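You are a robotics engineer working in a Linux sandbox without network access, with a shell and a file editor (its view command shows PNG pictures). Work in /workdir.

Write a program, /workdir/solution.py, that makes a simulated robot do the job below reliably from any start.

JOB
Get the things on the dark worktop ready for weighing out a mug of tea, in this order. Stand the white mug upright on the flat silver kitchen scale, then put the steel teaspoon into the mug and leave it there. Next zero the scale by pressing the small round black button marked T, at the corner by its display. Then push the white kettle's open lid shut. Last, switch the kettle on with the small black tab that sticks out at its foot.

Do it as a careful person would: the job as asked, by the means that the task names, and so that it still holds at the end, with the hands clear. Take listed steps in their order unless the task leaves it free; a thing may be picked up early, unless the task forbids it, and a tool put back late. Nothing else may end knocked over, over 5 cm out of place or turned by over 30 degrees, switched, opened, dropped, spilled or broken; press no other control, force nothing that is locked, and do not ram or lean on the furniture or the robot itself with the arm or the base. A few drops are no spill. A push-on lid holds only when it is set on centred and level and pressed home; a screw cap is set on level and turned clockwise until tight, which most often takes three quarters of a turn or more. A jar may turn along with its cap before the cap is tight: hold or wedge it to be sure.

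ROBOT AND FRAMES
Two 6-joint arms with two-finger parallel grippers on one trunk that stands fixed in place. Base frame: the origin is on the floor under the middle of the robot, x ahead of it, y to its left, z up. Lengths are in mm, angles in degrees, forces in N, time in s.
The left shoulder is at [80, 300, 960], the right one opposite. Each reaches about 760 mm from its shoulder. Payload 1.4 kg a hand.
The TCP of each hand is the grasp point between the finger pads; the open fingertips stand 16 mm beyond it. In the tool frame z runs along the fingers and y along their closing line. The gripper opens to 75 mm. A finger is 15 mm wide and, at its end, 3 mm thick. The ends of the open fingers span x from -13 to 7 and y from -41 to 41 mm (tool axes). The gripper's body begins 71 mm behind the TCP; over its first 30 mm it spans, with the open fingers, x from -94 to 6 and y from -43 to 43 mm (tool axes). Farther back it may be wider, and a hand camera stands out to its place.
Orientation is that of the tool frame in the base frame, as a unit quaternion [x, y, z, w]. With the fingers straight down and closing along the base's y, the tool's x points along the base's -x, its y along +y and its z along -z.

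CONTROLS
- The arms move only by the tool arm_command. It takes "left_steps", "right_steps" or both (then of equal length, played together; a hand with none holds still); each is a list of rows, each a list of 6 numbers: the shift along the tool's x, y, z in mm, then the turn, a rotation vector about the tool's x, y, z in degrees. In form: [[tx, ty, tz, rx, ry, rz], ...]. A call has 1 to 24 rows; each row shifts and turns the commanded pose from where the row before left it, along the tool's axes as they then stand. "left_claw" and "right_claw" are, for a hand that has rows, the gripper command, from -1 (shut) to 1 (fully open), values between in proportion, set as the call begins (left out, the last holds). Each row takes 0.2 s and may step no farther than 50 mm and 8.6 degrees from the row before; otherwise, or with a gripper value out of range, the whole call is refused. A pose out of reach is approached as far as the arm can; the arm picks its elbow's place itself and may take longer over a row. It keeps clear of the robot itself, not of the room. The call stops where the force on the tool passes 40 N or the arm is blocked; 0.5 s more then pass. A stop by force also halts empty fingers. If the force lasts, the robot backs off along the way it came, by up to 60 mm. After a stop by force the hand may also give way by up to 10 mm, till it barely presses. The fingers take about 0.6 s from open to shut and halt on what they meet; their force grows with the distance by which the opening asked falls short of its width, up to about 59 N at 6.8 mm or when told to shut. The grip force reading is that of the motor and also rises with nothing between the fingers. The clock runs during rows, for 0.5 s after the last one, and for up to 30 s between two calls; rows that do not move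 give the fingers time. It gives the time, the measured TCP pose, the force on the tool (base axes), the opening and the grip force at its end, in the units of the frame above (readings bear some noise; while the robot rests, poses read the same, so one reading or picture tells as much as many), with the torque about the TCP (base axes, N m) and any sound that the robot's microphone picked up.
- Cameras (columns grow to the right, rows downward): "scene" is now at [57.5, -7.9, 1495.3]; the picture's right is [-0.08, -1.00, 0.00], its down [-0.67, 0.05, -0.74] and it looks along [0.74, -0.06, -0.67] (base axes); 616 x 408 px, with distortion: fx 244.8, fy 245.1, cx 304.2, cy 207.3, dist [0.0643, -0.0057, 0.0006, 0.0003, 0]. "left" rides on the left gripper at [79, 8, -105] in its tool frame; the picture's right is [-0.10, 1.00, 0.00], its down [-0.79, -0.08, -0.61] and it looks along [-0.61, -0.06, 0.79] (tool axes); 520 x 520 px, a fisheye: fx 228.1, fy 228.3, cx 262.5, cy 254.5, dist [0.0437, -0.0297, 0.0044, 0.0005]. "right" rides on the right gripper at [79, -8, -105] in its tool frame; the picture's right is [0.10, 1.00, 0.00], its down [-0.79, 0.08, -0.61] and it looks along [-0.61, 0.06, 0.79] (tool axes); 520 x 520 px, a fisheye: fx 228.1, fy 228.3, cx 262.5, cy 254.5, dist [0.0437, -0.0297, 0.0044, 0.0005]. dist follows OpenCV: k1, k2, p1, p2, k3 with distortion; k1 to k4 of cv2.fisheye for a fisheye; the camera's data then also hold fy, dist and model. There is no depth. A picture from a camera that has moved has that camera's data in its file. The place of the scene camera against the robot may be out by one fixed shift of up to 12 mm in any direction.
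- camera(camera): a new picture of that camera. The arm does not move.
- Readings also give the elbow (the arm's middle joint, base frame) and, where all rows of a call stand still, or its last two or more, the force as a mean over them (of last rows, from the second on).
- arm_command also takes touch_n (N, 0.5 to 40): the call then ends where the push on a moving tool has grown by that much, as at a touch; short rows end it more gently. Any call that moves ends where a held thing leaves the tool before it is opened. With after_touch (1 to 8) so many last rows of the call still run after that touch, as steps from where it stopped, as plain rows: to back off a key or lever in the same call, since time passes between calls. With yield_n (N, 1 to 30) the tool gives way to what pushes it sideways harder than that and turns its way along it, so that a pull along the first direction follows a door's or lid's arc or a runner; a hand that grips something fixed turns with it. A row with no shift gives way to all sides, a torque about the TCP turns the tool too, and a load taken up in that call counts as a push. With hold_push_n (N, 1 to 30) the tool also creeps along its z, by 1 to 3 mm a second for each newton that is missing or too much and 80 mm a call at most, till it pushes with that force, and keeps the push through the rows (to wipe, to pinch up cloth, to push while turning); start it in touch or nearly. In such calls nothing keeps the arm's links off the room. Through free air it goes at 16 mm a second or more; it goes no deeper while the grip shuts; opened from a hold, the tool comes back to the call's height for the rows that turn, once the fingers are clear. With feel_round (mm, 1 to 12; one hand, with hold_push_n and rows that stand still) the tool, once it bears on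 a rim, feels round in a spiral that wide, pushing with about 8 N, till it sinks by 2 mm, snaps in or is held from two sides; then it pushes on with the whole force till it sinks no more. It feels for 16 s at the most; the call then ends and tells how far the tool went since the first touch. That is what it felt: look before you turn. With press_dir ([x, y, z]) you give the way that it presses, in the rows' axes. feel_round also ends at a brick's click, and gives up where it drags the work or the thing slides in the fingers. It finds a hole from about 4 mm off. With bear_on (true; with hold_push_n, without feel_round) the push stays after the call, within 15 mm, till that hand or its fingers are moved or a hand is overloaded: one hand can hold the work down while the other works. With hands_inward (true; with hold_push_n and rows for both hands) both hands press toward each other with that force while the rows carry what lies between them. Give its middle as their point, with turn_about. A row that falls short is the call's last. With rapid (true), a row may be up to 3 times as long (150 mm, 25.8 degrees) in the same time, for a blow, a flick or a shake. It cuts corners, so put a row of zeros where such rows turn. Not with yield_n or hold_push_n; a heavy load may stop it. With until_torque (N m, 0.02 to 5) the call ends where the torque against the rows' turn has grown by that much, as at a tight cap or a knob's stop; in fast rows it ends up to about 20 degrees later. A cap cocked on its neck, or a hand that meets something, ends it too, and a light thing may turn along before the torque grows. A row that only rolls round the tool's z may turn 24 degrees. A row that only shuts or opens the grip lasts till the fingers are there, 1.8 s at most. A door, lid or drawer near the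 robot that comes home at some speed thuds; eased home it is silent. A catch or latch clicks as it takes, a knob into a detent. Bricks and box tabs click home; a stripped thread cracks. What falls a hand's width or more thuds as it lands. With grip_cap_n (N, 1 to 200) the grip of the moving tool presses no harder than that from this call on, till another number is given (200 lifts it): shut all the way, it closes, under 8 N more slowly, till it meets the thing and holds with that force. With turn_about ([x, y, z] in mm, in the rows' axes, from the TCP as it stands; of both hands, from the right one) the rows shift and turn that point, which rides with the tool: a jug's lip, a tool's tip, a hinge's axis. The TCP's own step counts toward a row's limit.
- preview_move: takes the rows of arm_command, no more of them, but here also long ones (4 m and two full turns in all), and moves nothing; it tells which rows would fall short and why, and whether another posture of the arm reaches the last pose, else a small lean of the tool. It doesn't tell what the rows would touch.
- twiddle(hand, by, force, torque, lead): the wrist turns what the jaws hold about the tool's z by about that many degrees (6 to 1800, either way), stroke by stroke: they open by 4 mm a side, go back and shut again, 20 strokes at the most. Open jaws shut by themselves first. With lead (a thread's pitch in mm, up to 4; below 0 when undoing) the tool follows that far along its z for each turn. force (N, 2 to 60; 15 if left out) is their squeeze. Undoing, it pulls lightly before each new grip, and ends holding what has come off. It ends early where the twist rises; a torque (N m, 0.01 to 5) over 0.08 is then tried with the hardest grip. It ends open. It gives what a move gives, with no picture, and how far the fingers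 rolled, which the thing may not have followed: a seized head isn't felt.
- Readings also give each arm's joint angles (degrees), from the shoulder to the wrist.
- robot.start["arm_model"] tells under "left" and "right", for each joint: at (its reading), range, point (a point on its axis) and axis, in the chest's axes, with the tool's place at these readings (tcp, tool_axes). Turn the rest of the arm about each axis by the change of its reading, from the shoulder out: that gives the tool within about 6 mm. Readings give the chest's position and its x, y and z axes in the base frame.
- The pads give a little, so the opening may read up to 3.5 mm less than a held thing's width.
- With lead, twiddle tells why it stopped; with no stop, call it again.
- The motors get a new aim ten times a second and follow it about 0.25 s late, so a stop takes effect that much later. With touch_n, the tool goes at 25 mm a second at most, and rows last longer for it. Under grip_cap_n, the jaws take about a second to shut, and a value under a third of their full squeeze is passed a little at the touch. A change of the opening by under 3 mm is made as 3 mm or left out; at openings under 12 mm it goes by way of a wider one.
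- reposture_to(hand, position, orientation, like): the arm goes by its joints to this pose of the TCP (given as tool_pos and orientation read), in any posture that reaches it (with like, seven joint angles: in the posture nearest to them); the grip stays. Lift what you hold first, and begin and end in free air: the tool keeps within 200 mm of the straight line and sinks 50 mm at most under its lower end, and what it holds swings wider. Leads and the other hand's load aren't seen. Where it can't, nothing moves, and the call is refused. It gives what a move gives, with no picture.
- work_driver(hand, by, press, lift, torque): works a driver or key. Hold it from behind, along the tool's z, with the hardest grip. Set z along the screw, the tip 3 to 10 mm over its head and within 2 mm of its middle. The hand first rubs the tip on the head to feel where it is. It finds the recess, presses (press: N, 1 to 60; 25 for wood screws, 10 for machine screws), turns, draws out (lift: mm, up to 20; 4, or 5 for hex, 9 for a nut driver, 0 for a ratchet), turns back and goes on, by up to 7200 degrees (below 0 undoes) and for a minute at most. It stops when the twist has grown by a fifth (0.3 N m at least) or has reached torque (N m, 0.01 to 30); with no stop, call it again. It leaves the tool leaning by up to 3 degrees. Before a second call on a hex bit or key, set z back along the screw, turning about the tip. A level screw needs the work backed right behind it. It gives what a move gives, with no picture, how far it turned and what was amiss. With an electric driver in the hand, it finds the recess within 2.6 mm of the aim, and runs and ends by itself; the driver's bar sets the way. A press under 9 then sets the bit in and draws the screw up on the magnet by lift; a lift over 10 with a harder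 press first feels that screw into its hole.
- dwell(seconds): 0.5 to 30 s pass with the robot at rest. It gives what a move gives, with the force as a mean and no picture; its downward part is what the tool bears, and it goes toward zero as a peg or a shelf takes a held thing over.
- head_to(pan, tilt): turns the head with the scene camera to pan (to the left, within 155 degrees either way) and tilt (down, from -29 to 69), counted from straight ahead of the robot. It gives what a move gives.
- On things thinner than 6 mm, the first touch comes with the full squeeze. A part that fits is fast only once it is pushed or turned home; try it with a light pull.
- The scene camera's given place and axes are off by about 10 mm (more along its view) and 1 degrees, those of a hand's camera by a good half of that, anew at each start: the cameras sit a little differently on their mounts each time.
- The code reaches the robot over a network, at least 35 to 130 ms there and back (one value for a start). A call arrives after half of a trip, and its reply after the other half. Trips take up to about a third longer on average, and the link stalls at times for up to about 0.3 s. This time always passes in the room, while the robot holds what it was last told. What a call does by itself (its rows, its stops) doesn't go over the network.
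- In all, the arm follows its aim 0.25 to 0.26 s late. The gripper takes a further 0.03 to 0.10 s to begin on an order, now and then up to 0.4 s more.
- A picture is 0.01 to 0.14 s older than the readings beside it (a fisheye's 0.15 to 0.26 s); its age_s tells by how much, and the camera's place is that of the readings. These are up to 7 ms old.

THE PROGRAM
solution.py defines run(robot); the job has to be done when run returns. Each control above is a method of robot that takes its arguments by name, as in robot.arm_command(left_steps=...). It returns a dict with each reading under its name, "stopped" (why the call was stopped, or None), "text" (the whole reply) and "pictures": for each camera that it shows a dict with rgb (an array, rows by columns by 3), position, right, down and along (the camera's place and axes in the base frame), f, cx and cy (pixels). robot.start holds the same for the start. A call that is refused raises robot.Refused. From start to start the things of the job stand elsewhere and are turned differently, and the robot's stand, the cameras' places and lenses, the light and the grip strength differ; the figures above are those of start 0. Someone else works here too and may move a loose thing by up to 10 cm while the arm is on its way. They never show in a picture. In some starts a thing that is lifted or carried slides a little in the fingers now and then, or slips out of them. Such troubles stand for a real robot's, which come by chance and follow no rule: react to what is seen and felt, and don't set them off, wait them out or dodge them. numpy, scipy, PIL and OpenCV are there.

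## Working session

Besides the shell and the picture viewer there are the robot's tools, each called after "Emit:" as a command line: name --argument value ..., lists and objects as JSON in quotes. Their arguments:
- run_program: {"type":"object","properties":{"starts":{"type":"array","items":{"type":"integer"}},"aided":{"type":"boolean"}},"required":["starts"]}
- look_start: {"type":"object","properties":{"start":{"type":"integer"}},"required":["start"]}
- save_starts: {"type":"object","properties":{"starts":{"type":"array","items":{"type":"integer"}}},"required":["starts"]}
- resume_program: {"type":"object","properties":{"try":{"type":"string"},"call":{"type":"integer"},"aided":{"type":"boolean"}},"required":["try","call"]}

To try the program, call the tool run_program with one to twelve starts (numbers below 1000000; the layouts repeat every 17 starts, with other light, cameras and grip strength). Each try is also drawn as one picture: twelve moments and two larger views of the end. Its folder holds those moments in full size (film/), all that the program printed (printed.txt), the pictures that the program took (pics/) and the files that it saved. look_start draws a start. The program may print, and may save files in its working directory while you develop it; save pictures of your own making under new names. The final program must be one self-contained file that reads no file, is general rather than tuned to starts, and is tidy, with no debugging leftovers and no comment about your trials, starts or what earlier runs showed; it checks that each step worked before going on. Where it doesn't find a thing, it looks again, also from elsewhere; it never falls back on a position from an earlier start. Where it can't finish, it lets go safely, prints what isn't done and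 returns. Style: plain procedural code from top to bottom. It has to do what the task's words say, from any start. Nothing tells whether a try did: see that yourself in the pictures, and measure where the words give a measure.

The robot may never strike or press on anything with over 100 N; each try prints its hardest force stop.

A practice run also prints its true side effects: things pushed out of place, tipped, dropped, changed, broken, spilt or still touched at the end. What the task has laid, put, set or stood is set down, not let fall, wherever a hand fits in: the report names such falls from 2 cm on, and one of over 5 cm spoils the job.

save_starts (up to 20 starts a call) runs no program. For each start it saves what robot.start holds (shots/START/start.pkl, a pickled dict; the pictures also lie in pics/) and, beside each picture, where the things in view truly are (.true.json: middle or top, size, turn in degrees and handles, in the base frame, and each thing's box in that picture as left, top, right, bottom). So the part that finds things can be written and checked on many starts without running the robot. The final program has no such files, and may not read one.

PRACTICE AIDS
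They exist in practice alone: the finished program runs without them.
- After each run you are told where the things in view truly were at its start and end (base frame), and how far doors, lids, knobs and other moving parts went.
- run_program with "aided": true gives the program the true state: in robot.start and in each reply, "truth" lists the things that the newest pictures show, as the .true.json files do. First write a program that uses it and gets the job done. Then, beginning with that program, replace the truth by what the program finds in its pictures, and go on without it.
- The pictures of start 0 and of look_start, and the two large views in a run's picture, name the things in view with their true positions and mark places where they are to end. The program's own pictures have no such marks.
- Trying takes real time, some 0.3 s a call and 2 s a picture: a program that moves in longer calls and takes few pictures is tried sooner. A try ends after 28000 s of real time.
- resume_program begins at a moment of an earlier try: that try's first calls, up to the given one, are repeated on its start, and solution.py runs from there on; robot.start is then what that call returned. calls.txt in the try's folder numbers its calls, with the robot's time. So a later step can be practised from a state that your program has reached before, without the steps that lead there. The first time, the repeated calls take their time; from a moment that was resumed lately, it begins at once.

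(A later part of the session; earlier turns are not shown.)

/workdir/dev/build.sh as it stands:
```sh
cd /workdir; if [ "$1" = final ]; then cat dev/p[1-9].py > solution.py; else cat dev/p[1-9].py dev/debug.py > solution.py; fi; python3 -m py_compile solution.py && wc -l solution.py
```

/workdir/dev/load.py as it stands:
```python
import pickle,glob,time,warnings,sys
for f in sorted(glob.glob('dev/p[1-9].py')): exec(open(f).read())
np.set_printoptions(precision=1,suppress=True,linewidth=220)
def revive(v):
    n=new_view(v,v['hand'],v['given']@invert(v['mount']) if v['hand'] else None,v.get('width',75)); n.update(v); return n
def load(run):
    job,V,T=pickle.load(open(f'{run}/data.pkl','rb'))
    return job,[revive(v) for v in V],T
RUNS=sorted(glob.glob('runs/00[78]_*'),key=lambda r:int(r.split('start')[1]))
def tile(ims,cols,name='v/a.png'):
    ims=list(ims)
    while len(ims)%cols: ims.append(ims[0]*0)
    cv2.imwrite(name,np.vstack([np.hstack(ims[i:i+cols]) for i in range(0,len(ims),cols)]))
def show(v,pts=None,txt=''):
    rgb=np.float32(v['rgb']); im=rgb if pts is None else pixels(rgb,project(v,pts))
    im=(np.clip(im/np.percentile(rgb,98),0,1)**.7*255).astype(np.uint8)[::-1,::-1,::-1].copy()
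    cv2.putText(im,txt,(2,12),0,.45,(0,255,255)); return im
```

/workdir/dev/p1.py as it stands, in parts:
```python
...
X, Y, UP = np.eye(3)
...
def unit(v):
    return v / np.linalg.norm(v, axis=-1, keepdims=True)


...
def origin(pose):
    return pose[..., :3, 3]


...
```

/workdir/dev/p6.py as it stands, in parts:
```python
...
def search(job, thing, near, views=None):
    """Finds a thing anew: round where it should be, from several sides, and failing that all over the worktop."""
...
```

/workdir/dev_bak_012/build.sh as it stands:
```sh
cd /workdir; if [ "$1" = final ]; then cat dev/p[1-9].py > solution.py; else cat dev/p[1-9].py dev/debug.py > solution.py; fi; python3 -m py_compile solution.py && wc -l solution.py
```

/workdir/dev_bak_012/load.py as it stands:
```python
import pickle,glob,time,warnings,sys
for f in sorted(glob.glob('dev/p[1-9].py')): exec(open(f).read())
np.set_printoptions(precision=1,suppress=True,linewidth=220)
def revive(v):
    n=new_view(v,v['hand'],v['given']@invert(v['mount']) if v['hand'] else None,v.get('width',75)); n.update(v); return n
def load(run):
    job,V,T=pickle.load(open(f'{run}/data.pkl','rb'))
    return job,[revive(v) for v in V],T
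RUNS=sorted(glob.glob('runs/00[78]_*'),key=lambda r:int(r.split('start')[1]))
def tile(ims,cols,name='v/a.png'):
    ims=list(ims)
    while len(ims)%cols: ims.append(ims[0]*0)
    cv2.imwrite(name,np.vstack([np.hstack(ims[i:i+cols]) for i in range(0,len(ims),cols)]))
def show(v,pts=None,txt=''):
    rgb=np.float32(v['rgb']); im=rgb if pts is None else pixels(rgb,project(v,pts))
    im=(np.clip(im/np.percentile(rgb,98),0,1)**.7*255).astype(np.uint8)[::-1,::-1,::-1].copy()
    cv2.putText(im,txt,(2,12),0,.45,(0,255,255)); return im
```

View /workdir/v/a.png

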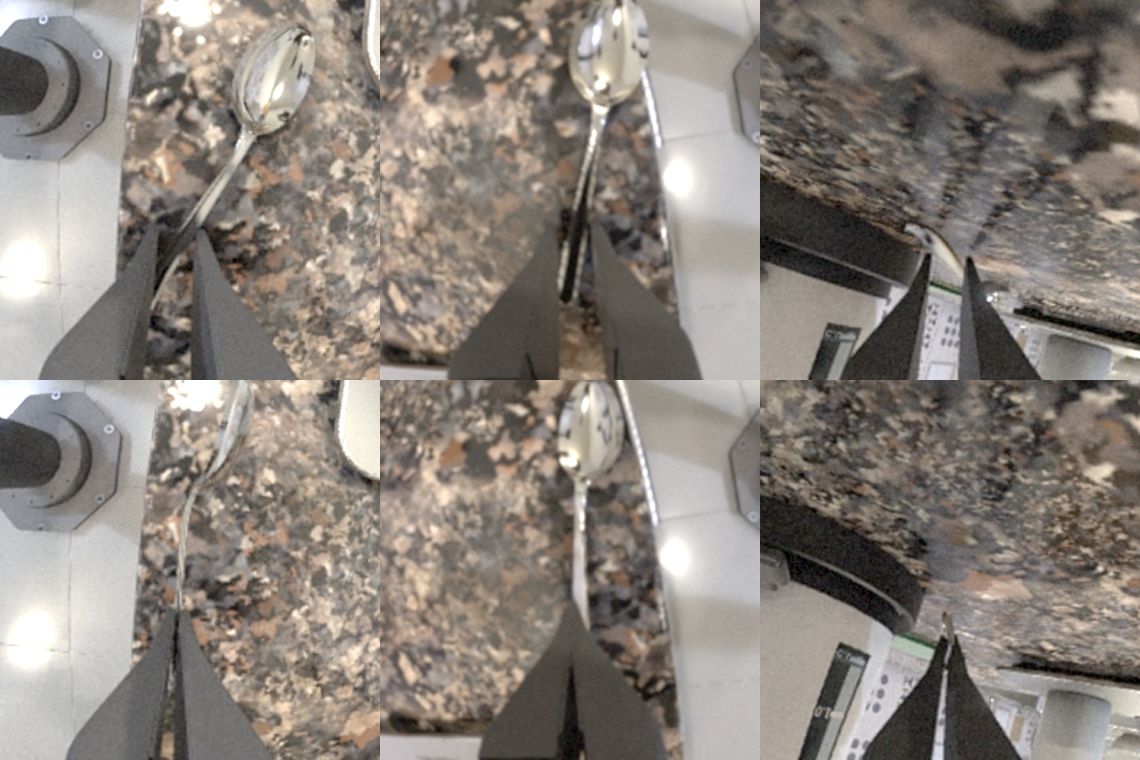

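```bash
cd /workdir; ls shots | head -3; python3 - <<'EOF'
import pickle,glob
s=pickle.load(open(sorted(glob.glob('shots/*/start.pkl'))[0],'rb'))
m=s['arm_model']['right']
print(m.keys() if hasattr(m,'keys') else type(m))
for k,v in m.items():
    print(k,v)
EOF
python3 - <<'EOF'
import re,glob
import numpy as np
for r in sorted(glob.glob('/workdir/runs/01[23]_*')):
    L=[l for l in open(r+'/log.txt') if 'miss[' in l and 'left the tool' not in l]
    lag=np.array([[float(x) for x in re.search(r'lag\[(.*?)\]',l).group(1).split()] for l in L])
    n=np.linalg.norm(lag[:,:3],axis=1)
    print(r[-11:],len(L),np.percentile(n,[50,90,100]).round(),np.abs(lag[:,3:]).max(), [L[i].split()[0] for i in np.where(n>15)[0]][:8])
EOF
```

```text
0
1
10
dict_keys(['at', 'range', 'point', 'axis', 'slides', 'tcp', 'tool_axes'])
at [-44.61, 26.15, 0.0, 92.12, 60.73, 90.84, -44.32]
range [[-148.0, 173.0], [-88.0, 118.0], [0.0, 0.0], [2.0, 175.0], [-88.0, 88.0], [2.0, 178.0], [-118.0, 118.0]]
point [[60.0, -300.0, -40.9], [74.3, -314.0, 0.0], [74.3, -314.0, 0.0], [157.1, -395.7, 237.0], [330.9, -567.2, 173.8], [360.0, -595.9, 100.5], [331.9, -568.9, 64.5]]
axis [[0.0, 0.0, 1.0], [0.7022, 0.7119, 0.0], [0.0, 0.0, 0.0], [0.7022, 0.7119, 0.0], [0.7022, 0.7119, 0.0], [-0.7118, 0.7021, -0.0174], [0.0022, -0.0226, -0.9997]]
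slides [False, False, False, False, False, False, False]
tcp [288.2, -571.7, -66.6]
tool_axes [[-1.0, 0.005, -0.0023], [0.0051, 0.9997, -0.0226], [0.0022, -0.0226, -0.9997]]
012_start52 88 [ 5.  9. 12.] 2.0 []
012_start54 105 [ 5. 11. 49.] 8.0 ['#78', '#79', '#80', '#81', '#157']
012_start55 95 [ 4.  9. 13.] 2.0 []
012_start56 118 [ 4.  9. 14.] 2.0 []
012_start57 102 [ 5. 10. 15.] 1.0 ['#177']
012_start58 106 [ 4.  8. 15.] 2.0 ['#134']
012_start59 80 [ 5.  8. 11.] 1.0 []
012_start67 81 [ 5.  8. 12.] 1.0 []
013_start60 70 [ 5.  7. 12.] 1.0 []
013_start61 71 [ 5.  9. 12.] 2.0 []
013_start62 77 [ 4.  8. 12.] 1.0 []
013_start63 77 [ 5.  9. 17.] 1.0 ['#107']
013_start64 60 [ 4. 24. 27.] 1.0 ['#95', '#97', '#100', '#103', '#106', '#119', '#122', '#125']
013_start65 82 [ 5. 10. 15.] 2.0 ['#124', '#127']
013_start66 71 [ 4.  9. 17.] 2.0 ['#46']
```

```bash
cd /workdir; grep -n -E "#(6[5-9]|7[0-9]|8[0-9]|9[0-5]) " runs/012_start54/log.txt | cut -c1-170; grep -n -E "#15[5-9] " runs/012_start54/log.txt | cut -c1-170; grep -n "final=" runs/012_start54/log.txt
```

```text
69:    #65 t134 l  tip[488.3 22.8 112.7] F0 lag[-2 1 8 -1 -1 0] w46.1 g0    miss[2 0 -2]
70:    #66 t136 l  tip[486.7 23.0 118.8] F2 lag[-2 0 5 -0 -1 -0] w46.1 g0    miss[-0 0 3]
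71:    #67 t138 l  tip[510.1 -14.5 72.3] F-2 lag[3 -3 -1 -0 -0 0] w46.1 g0    miss[-5 3 6]
72:    #68 t140 l  tip[514.9 -17.3 68.8] F-2 lag[3 -2 -2 0 0 0] w46.1 g0    miss[0 -0 1]
73:    #69 t142 l W0 tip[517.5 -18.8 71.0] F2 lag[0 -1 -4 0 0 -0] w7.4 g57   
74:    #70 t144 l  tip[518.7 -19.1 72.2] F-3 lag[-1 -0 -6 0 1 -0] w7.4 g57    EXERT 3.0
75:    #71 t146 l  tip[514.8 -16.9 103.3] F-6 lag[-0 -1 -4 0 1 0] w4.5 g57    miss[-1 0 -2]
78:    #72 t151 l  tip[613.3 152.7 109.2] F-5 lag[1 4 -9 0 1 1] w4.5 g57    miss[-1 -5 4]
79:    #74 LOOK 14 left drift[-0.8 -2.8 -1.8 0.2 0.3 -0.3]
80:    #76 LOOK 15 None drift[]
83:    #77 t155 l  tip[616.5 155.8 109.8] F-3 lag[-1 4 -14 0 2 1] w4.2 g57    miss[2 -0 4]
84:    #78 t157 l  tip[617.1 156.1 107.7] F-7 lag[-4 5 -16 0 3 1] w4.2 g57    miss[2 -1 2]
85:    #79 t158 l  tip[617.5 156.2 107.8] F-0 lag[-6 7 -20 1 4 1] w4.2 g57    miss[3 -1 3]
86:    #80 t160 l  tip[616.8 156.4 107.4] F-1 lag[-8 7 -22 1 5 1] w4.2 g57    miss[2 -1 2]
87:    #81 t163 l  tip[620.3 156.1 104.2] F6 lag[-12 8 -47 2 8 1] w4.2 g57    miss[5 -1 22]
88:    #82 t165 l  tip[620.1 155.8 102.4] F2 lag[-12 9 -45 2 8 1] w4.2 g57    EXERT -0.5
89:    #84 LOOK 16 left drift[0.2 -2.6 1.6 0.1 -0.0 -0.5]
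91:  #85 t168 l  tip[621.2 156.2 106.2] F5 lag[-13 9 -46 2 8 1] w4.2 g58    EXERT 0.0
92:  #86 t170 l W13 tip[618.6 159.2 91.6] F3 lag[-11 6 -31 1 6 0] w14.4 g0   
93:  #87 t172 l W46 tip[615.4 159.6 86.3] F3 lag[-8 5 -26 1 5 0] w46.4 g0   
94:  #88 t175 l  tip[566.8 185.5 117.4] F2 lag[-4 5 3 0 0 0] w46.4 g0    miss[-4 1 -28]
95:  #89 t177 l W75 tip[562.7 187.3 115.2] F-2 lag[-0 3 5 0 -0 0] w74.9 g0   
97:    #90 t179 l  tip[616.9 188.4 184.1] F-2 lag[2 -1 1 -0 -0 0] w74.9 g0    miss[-2 1 -1]
98:    #92 LOOK 17 left drift[-0.8 -0.4 -0.6 0.0 0.2 -0.3]
99:    #93 t183 l  tip[605.3 166.4 184.0] F-0 lag[1 -0 -4 0 0 0] w74.9 g0    miss[-1 0 4]
100:    #95 LOOK 18 left drift[0.6 -2.9 -0.2 0.2 0.3 -0.4]
168:    #155 t314 l  tip[518.2 16.3 20.3] F1 lag[1 0 -7 1 1 -0] w32.3 g0    miss[1 -0 5]
169:    #156 t315 l  tip[517.4 16.9 14.8] F0 lag[1 0 -6 1 1 -0] w32.3 g0    miss[0 0 -1]
170:    #157 t317 l  tip[517.7 16.5 9.3] F8 lag[0 0 -16 1 1 -0] w32.3 g0    miss[0 -0 10]
171:    #158 t319 l  tip[517.5 16.8 8.8] F5 lag[0 0 -15 1 1 -0] w32.3 g0    EXERT -1.0
172:    #159 t323 l W0 tip[514.7 17.2 5.7] F2 lag[3 -0 -12 1 0 0] w6.4 g42   
25:  = right final=False cost 3.2 goal [540 0 907 yaw -40] J[10 35 63 47 -31 37] -> J[30 37 61 43 24 -26] (0.7s)
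62:  = left final=True cost 0.5 goal [624 195 925 yaw -15] J[-31 34 66 37 -16 17] -> J[-12 38 55 43 -13 13] (0.1s)
115:  = right final=False cost 4.1 goal [515 0 907 yaw -100] J[24 38 76 23 -12 13] -> J[28 46 59 43 34 -42] (1.0s)
160:  = left final=True cost 1.7 goal [643 183 1014 yaw 150] J[-24 45 59 62 -9 -103] -> J[-6 22 93 -8 -20 6] (0.2s)
```

```bash
cd /workdir; for r in runs/012_* runs/013_*; do echo -n "${r: -2} "; awk '/^stand_mug/{f=1} /^put_spoon/{f=0} f' $r/log.txt | grep -E "^ +#" | sed -n 's/.* w\([0-9.]*\) g\([0-9]*\).*/\1/p' | awk '$1<12 && $1!=p{printf "%s ",$1} $1>12 && p<12{printf "| "} {p=$1}'; echo; done; cat > dev/t2.py <<'EOF'
exec(open('dev/load.py').read())
ims=[]
job,V,T=load('runs/012_start54')
for i in (14,15,16):
    v=V[i]
    if v['hand']: ims.append(cv2.resize(show(v),(420,420),interpolation=cv2.INTER_AREA))
    else:
        c=np.array([630,190,970.]); z=unit(c-origin(v['place'])); x=unit(np.cross(z,UP)); y=np.cross(z,x); u=np.linspace(150,-150,420)
        ims.append(show(v,c+u[:,None,None]*y+u[None,:,None]*x))
job,V,T=load('runs/012_start55')
for v in [v for v in V if 'stand_mug_on_scale/deliver'==v['tag']][-3:]:
    if v['hand']: ims.append(cv2.resize(show(v),(420,420),interpolation=cv2.INTER_AREA))
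    else:
        c=np.array([630,190,970.]); z=unit(c-origin(v['place'])); x=unit(np.cross(z,UP)); y=np.cross(z,x); u=np.linspace(150,-150,420)
        ims.append(show(v,c+u[:,None,None]*y+u[None,:,None]*x))
tile(ims,3)
EOF
python3 dev/t2.py
```

```text
52 | 9.6 | 9.6 9.3 | 
54 | 8.0 | 7.4 4.5 4.2 | 
55 | 7.7 | 7.7 | 
56 | 8.5 8.3 | 7.8 0.0 | 8.7 8.5 7.1 6.9 | 
57 | 7.6 6.8 | 8.4 7.6 | 
58 | 8.4 | 8.7 | 
59 | 9.0 8.7 | 
67 | 7.9 7.6 | 
60 | 8.2 7.9 7.8 | 
61 | 8.8 | 
62 | 9.8 | 
63 | 8.8 8.7 8.6 8.5 | 8.8 8.5 | 
64 | 8.2 8.0 | 
65 | 8.0 7.2 | 8.0 | 
66 | 8.3 7.7 6.7 | 
```

View /workdir/v/a.png

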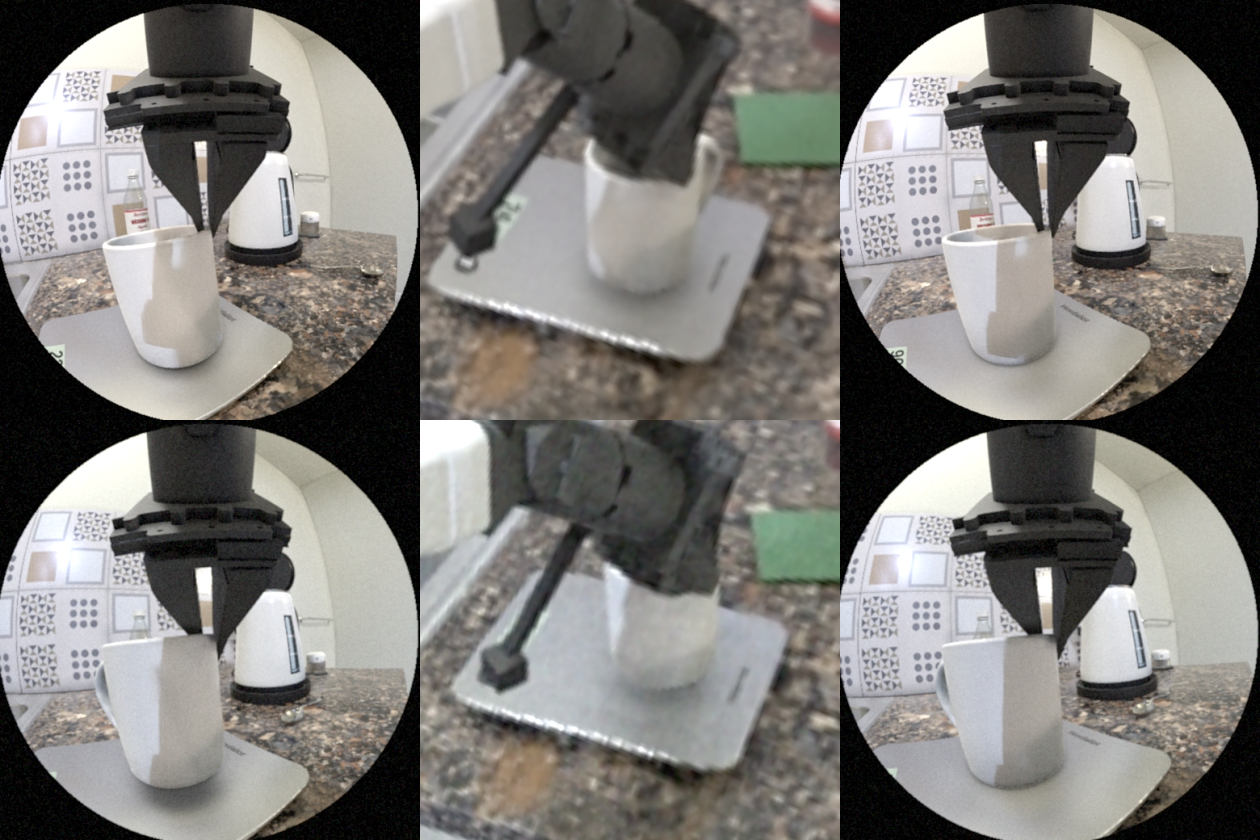

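```bash
cd /workdir; python3 - <<'EOF'
import re,glob
for r in sorted(glob.glob('runs/01[23]_*')):
    L=open(r+'/log.txt').read(); L=L[L.index('stand_mug'):L.index('put_spoon')]
    for g in L.split('  grasp \n')[1:]:
        g=g[:g.index('EXERT 0.0')]
        ls=[l for l in g.splitlines() if ' w' in l and 'tip[' in l]
        i=[k for k,l in enumerate(ls) if 'W0' in l][0]
        f=lambda l:(re.search(r' w([\d.]+)',l).group(1),re.search(r'tip\[\S+ \S+ (\S+)\]',l).group(1))
        print(r[-2:],' '.join('%s@%s'%f(l) for l in ls[i:-1]), re.findall(r'miss\[.*?\]',g)[-1])
EOF
```

```text
52 9.6@64.9 9.6@66.0 9.6@101.1 9.6@108.7 9.6@111.1 9.6@107.8 9.6@104.2 9.6@65.3 9.6@64.1 miss[4 2 2]
52 9.6@70.6 9.3@73.3 9.3@116.7 9.3@113.9 9.3@109.7 9.3@102.6 9.3@105.3 9.3@109.7 9.3@93.5 9.3@89.4 miss[1 0 4]
54 8.0@68.1 8.0@69.2 8.0@105.5 8.0@94.3 8.0@104.2 8.0@103.5 8.0@69.1 8.0@67.3 miss[4 3 5]
54 7.4@71.0 7.4@72.2 4.5@103.3 4.5@109.2 4.2@109.8 4.2@107.7 4.2@107.8 4.2@107.4 4.2@104.2 4.2@102.4 miss[5 -1 22]
55 7.7@70.5 7.7@72.0 7.7@99.8 7.7@104.7 7.7@107.3 7.7@105.8 7.7@71.1 7.7@70.1 miss[4 2 7]
55 7.7@78.2 7.7@79.7 7.7@110.1 7.7@98.6 7.7@111.2 7.7@111.2 7.7@96.6 7.7@95.3 miss[6 -1 7]
56 8.5@66.9 8.5@68.8 8.5@106.4 8.3@96.0 8.3@103.8 8.3@67.3 8.3@66.3 miss[1 2 4]
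56 7.8@74.8 7.8@76.1 0.0@132.3 miss[4 -5 19]
56 8.7@74.9 8.5@76.6 7.1@109.6 7.1@98.8 7.1@112.5 7.1@113.1 7.1@94.8 7.1@93.6 miss[4 -1 6]
57 7.6@69.3 7.6@71.1 7.6@102.6 7.6@92.4 7.6@101.3 7.6@108.9 7.6@106.6 6.8@74.0 6.8@73.3 miss[1 -0 10]
57 8.4@74.8 7.6@76.9 7.6@110.2 7.6@97.5 7.6@112.0 7.6@93.2 7.6@92.2 miss[2 -1 4]
58 8.4@67.7 8.4@69.0 8.4@101.6 8.4@94.2 8.4@105.0 8.4@67.2 8.4@65.8 miss[4 3 3]
58 8.7@75.3 8.7@77.0 8.7@108.8 8.7@99.3 8.7@112.9 8.7@110.9 8.7@94.9 8.7@93.8 miss[3 -1 6]
59 9.0@73.0 9.0@74.1 8.7@108.7 8.7@103.3 8.7@107.0 8.7@114.5 8.7@111.5 8.7@90.4 8.7@89.2 miss[4 2 1]
67 7.9@74.8 7.9@77.4 7.6@105.3 7.6@111.8 7.6@110.5 7.6@115.6 7.6@120.1 7.6@96.9 7.6@110.5 7.6@97.5 7.6@95.4 miss[1 1 8]
60 8.2@74.4 7.9@76.2 7.9@100.2 7.9@108.7 7.8@115.2 7.8@123.0 7.8@129.0 7.8@114.5 7.8@92.7 7.8@91.1 miss[3 3 3]
61 8.8@72.9 8.8@74.2 8.8@102.0 8.8@110.9 8.8@116.9 8.8@124.4 8.8@114.9 8.8@90.3 8.8@88.8 miss[3 3 1]
62 9.8@73.0 9.8@73.9 9.8@102.2 9.8@113.3 9.8@119.0 9.8@122.4 9.8@125.0 9.8@114.4 9.8@91.9 9.8@90.6 miss[4 4 3]
63 8.8@66.7 8.7@68.2 8.7@102.9 8.7@95.2 8.6@104.0 8.5@66.6 8.5@65.8 miss[3 2 3]
63 8.8@75.2 8.5@77.9 8.5@108.9 8.5@96.6 8.5@112.5 8.5@113.8 8.5@94.5 8.5@93.2 miss[5 -1 5]
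64 8.2@76.0 8.2@77.8 8.2@105.1 8.2@115.8 8.2@112.3 8.0@115.6 8.0@109.4 8.0@107.7 8.0@107.4 8.0@110.0 8.0@96.1 8.0@93.9 miss[1 1 7]
65 8.0@68.6 8.0@70.3 8.0@103.9 8.0@105.5 7.2@107.2 7.2@104.9 7.2@70.4 7.2@68.7 miss[4 3 7]
65 8.0@74.0 8.0@76.1 8.0@110.9 8.0@101.7 8.0@111.9 8.0@113.1 8.0@92.2 8.0@90.3 miss[6 0 3]
66 8.3@75.0 8.3@76.5 7.7@103.6 7.7@109.0 6.7@120.2 6.7@126.6 6.7@116.5 6.7@113.6 6.7@96.5 6.7@95.1 miss[5 4 7]
```

```bash
cd /workdir; python3 - <<'EOF'
import re,glob
for r in sorted(glob.glob('runs/01[23]_*')):
    L=open(r+'/log.txt').read().splitlines(); 
    for i,l in enumerate(L):
        if l.startswith('put_spoon'): break
        if l.strip()=='deliver':
            a=L[i-2]; j=i+1
            while 'miss' not in L[j]: j+=1
            b=L[j]; g=lambda k,l:re.search(k+r'\[(.*?)\]',l).group(1)
            print(r[-2:],a.split()[2],'lag0',g('lag',a),'miss0',g('miss',a),'| lag1',g('lag',b),'miss1',g('miss',b),'|',g('tip',a),'->',g('tip',b))
EOF
```

```text
52 r lag0 0 1 4 -0 -0 -0 miss0 2 -0 -4 | lag1 0 1 -3 -0 1 -1 miss1 0 -0 6 | 509.2 -443.2 101.1 -> 537.4 -113.5 111.1
52 l lag0 0 -1 -8 1 1 -0 miss0 -0 0 4 | lag1 0 1 -10 0 2 -0 miss1 0 -2 2 | 517.3 -103.5 116.7 -> 608.0 67.4 113.9
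54 r lag0 0 -0 -5 0 1 0 miss0 1 1 1 | lag1 1 2 -4 -0 0 1 miss1 -1 -3 -1 | 593.3 -268.2 105.5 -> 510.0 22.4 104.2
54 l lag0 -0 -1 -4 0 1 0 miss0 -1 0 -2 | lag1 1 4 -9 0 1 1 miss1 -1 -5 4 | 514.8 -16.9 103.3 -> 613.3 152.7 109.2
55 r lag0 2 -0 0 0 -0 -0 miss0 -0 0 1 | lag1 1 1 -2 -0 -0 1 miss1 1 -1 3 | 529.9 -153.2 104.7 -> 519.8 -44.5 107.3
55 l lag0 -0 -2 -5 0 1 -0 miss0 -1 -1 -2 | lag1 2 2 -4 -0 0 -0 miss1 -2 -4 -1 | 522.5 -99.9 110.1 -> 633.3 140.4 111.2
56 r lag0 1 -1 -3 0 0 0 miss0 -1 -0 2 | lag1 -0 -0 -2 -1 0 -0 miss1 1 -1 -1 | 554.5 -250.5 106.4 -> 528.1 -136.7 103.8
56 l lag0 -1 -1 -4 0 0 -0 miss0 -1 1 -3 | lag1 1 0 -4 -0 1 -0 miss1 -2 -1 0 | 485.4 -159.2 109.6 -> 617.6 149.2 112.5
57 r lag0 0 2 -3 -0 1 0 miss0 -1 0 -2 | lag1 -1 1 10 0 -1 -0 miss1 1 1 -12 | 581.2 -94.6 102.6 -> 540.9 -35.4 92.4
57 l lag0 2 1 -4 1 0 0 miss0 0 0 -2 | lag1 2 1 -4 0 0 -0 miss1 0 0 -0 | 576.3 -35.6 110.2 -> 663.3 214.1 112.0
58 r lag0 2 -1 -2 -1 -0 0 miss0 -3 0 -3 | lag1 1 1 -3 -1 0 -0 miss1 1 -2 0 | 598.2 -215.2 101.6 -> 531.6 -138.8 105.0
58 l lag0 -1 -3 -3 0 1 -0 miss0 -0 0 -3 | lag1 1 1 -3 0 0 -0 miss1 -3 -4 1 | 519.0 -128.7 108.8 -> 626.8 145.5 112.9
59 r lag0 1 -1 -3 -0 1 -0 miss0 -1 0 -3 | lag1 1 3 -5 -0 0 -1 miss1 -1 -4 2 | 517.5 -487.3 108.7 -> 603.2 -1.5 114.5
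67 r lag0 -1 2 1 0 0 -0 miss0 0 -1 1 | lag1 2 1 -7 -0 1 -0 miss1 -2 0 8 | 509.8 -495.2 111.8 -> 564.3 57.6 120.1
60 r lag0 -1 -2 11 -0 -1 -0 miss0 1 0 -2 | lag1 -2 2 -6 -0 0 1 miss1 1 -4 17 | 579.0 -442.1 108.7 -> 569.4 73.5 129.0
61 r lag0 -1 0 6 0 -1 0 miss0 -0 -0 0 | lag1 -0 1 -7 -0 1 -0 miss1 0 0 12 | 505.4 -325.5 110.9 -> 555.7 73.2 124.4
62 r lag0 -0 1 8 -1 -1 0 miss0 0 1 3 | lag1 0 3 -5 -0 0 0 miss1 -1 -1 13 | 502.1 -440.0 113.3 -> 566.8 76.6 125.0
63 r lag0 1 -2 -3 -1 0 -0 miss0 -1 0 -2 | lag1 1 1 -2 -1 0 -0 miss1 0 -3 -1 | 587.8 -263.8 102.9 -> 533.7 -140.4 104.0
63 l lag0 -1 -2 -3 -0 1 -0 miss0 -1 1 -3 | lag1 3 4 -4 -0 0 -0 miss1 -4 -5 0 | 519.4 -130.1 108.9 -> 633.6 143.8 112.5
64 r lag0 1 -2 -2 -0 0 0 miss0 1 1 5 | lag1 -0 1 -5 -1 0 0 miss1 2 -3 3 | 582.6 -303.6 115.8 -> 559.4 85.5 115.6
65 r lag0 1 1 -2 0 0 -0 miss0 0 0 -1 | lag1 -0 3 -4 -0 0 0 miss1 1 -2 2 | 533.7 -259.8 103.9 -> 547.3 -18.1 107.2
65 l lag0 -1 -2 -4 0 1 -0 miss0 -1 -0 -1 | lag1 0 3 -4 -0 1 -0 miss1 -1 -4 -0 | 549.0 -74.1 110.9 -> 608.9 152.4 111.9
66 r lag0 -0 -1 10 -0 -2 0 miss0 1 0 -2 | lag1 0 3 -5 -0 0 1 miss1 -0 -4 14 | 504.6 -366.2 109.0 -> 568.1 62.5 126.6
```

```bash
cd /workdir; cat > dev/exp2.py <<'EOF'
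import numpy as np
from scipy.spatial.transform import Rotation
def run(robot):
    r = robot.dwell(seconds=0.5)
    hand = "left"
    def say(t): print(t, np.round(r[hand+"_tool_pos"],1), r[hand+"_joint angles"], r["stopped"], [l for l in r["text"].splitlines() if not l.startswith(("left", "right", "chest", "head pan", "t:", "stopped"))])
    R = Rotation.from_quat(r[hand+"_orientation"]).as_matrix()
    say("start")
    for d,n in [([0,20,0],10),([0,15,0],10),([0,10,0],10),([0,10,0],10),([0,-10,0],10),([0,-30,0],10),([0,0,20],10),([0,0,-10],10)]:
        r = robot.arm_command(**{hand+"_steps": [list(R.T@d)+[0,0,0]]*n+[[0]*6]}); say(str(d))
EOF
cp dev/exp2.py solution.py
```

```text
(no output)
```

Emit:
resume_program --try "013_start64" --call 88

```text
start 64: the program ran to its end; ended at 196 s after 9 calls; force stops 0; side effects: teaspoon is still touched; picture: runs/022_start64/film.png
truly, at the start (base frame, mm): mug middle [546.0, -355.0, 957.0], turned -84.0 degrees; kitchen scale pan top [587.0, 42.0, 928.0], turned 180.0 degrees; teaspoon middle [451.0, -99.0, 917.0], turned 72.0 degrees; kitchen scale tare button middle [532.0, 146.0, 929.0], slid to -0.0 (shut 0.0, open 2.0); kettle lid middle [713.0, -305.0, 1182.0], turned to 82.0 degrees (shut 0.0, open 82.0); kettle switch middle [615.0, -307.0, 948.0], turned to 0.0 degrees (shut 0.0, open 14.0); kitchen scale middle [587.0, 60.0, 919.0], turned 180.0 degrees; top sink counter drawer middle [669.0, -239.0, 787.0], slid to 0.0 (shut 0.0, open 475.0); kettle base middle [712.0, -252.0, 921.0], turned -90.0 degrees; kettle middle [712.0, -283.0, 1024.0], turned -90.0 degrees; kitchen timer middle [700.0, -480.0, 927.0], turned -90.0 degrees; dial middle [700.0, -480.0, 958.0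], turned to 0.0 degrees (shut 0.0, open 355.0); second sink counter drawer middle [669.0, -239.0, 641.0], slid to 0.0 (shut 0.0, open 475.0)
truly, at the end (base frame, mm): mug middle [597.0, 49.0, 975.0], turned -5.0 degrees; kitchen scale pan top [588.0, 42.0, 928.0], turned -180.0 degrees; teaspoon middle [447.0, -98.0, 951.0], turned 82.0 degrees; tea mug top [579.0, 51.0, 935.0], turned -5.0 degrees; kitchen scale tare button middle [533.0, 146.0, 929.0], slid to -0.0 (shut 0.0, open 2.0); kettle lid middle [713.0, -305.0, 1182.0], turned to 82.0 degrees (shut 0.0, open 82.0); kettle switch middle [615.0, -307.0, 948.0], turned to 0.0 degrees (shut 0.0, open 14.0); kitchen scale middle [588.0, 60.0, 919.0], turned -180.0 degrees; kettle base middle [712.0, -252.0, 921.0], turned -90.0 degrees; top sink counter drawer middle [669.0, -239.0, 787.0], slid to 0.0 (shut 0.0, open 475.0); kettle middle [712.0, -283.0, 1024.0], turned -90.0 degrees; scouring pad middle [807.0, -60.0, 914.0], its own corners [[734.0, -7.0, 914.0], [786.0, -148.0, 914.0], [880.0, -113.0, 914.0], [828.0, 28.0, 914.0]], 100% lying open; second sink counter drawer middle [669.0, -239.0, 641.0], slid to 0.0 (shut 0.0, open 475.0); dial middle [700.0, -480.0, 958.0], turned to 0.0 degrees (shut 0.0, open 355.0); kitchen timer middle [700.0, -480.0, 927.0], turned -90.0 degrees
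truly, parts that move: kitchen scale tare button slides from 0 (shut) to 2 (open) mm: -0 at the start, -0 to -0 on the way, -0 at the end; kettle lid turns from 0 (shut) to 82 (open) degrees: 82 at the start, 82 to 82 on the way, 82 at the end; kettle switch turns from 0 (shut) to 14 (open) degrees: 0 at the start, 0 to 0 on the way, 0 at the end; top sink counter drawer slides from 0 (shut) to 475 (open) mm: 0 at the start, 0 to 0 on the way, 0 at the end; dial turns from 0 (shut) to 355 (open) degrees: 0 at the start, 0 to 0 on the way, 0 at the end; second sink counter drawer slides from 0 (shut) to 475 (open) mm: 0 at the start, 0 to 0 on the way, 0 at the end
start [ 314.8  479.3 1062.9] [-37.4, -10.7, 0.0, 99.0, 58.1, 82.6, -11.5] None []
[0, 20, 0] [ 313.   678.  1065.5] [-60.3, 25.6, 0.0, 56.4, 68.4, 71.2, -30.9] None []
[0, 15, 0] [ 316.   734.6 1067.1] [-63.5, 48.8, 0.0, 16.3, 84.9, 69.6, -33.9] None []
[0, 10, 0] [ 315.2  735.5 1068.2] [-63.6, 49.8, 0.0, 13.9, 86.0, 69.6, -33.9] None []
[0, 10, 0] [ 315.1  734.9 1065.6] [-63.6, 50.3, 0.0, 13.5, 86.5, 69.5, -34.0] None []
[0, -10, 0] [ 312.   633.7 1059. ] [-57.2, 15.2, 0.0, 72.3, 62.5, 72.1, -28.5] None []
[0, -30, 0] [ 318.4  331.8 1060. ] [-1.9, -21.2, 0.0, 107.1, 61.2, 102.8, 18.3] None []
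[0, 0, 20] [ 316.8  331.8 1173.6] [-1.9, -8.6, 0.0, 68.3, 87.1, 102.8, 18.2] None []
[0, 0, -10] [ 317.2  332.7 1071.8] [-2.1, -20.1, 0.0, 103.4, 64.4, 102.8, 18.2] None []
```

```bash
cd /workdir; sh dev/build.sh
```

```text
1368 solution.py
```

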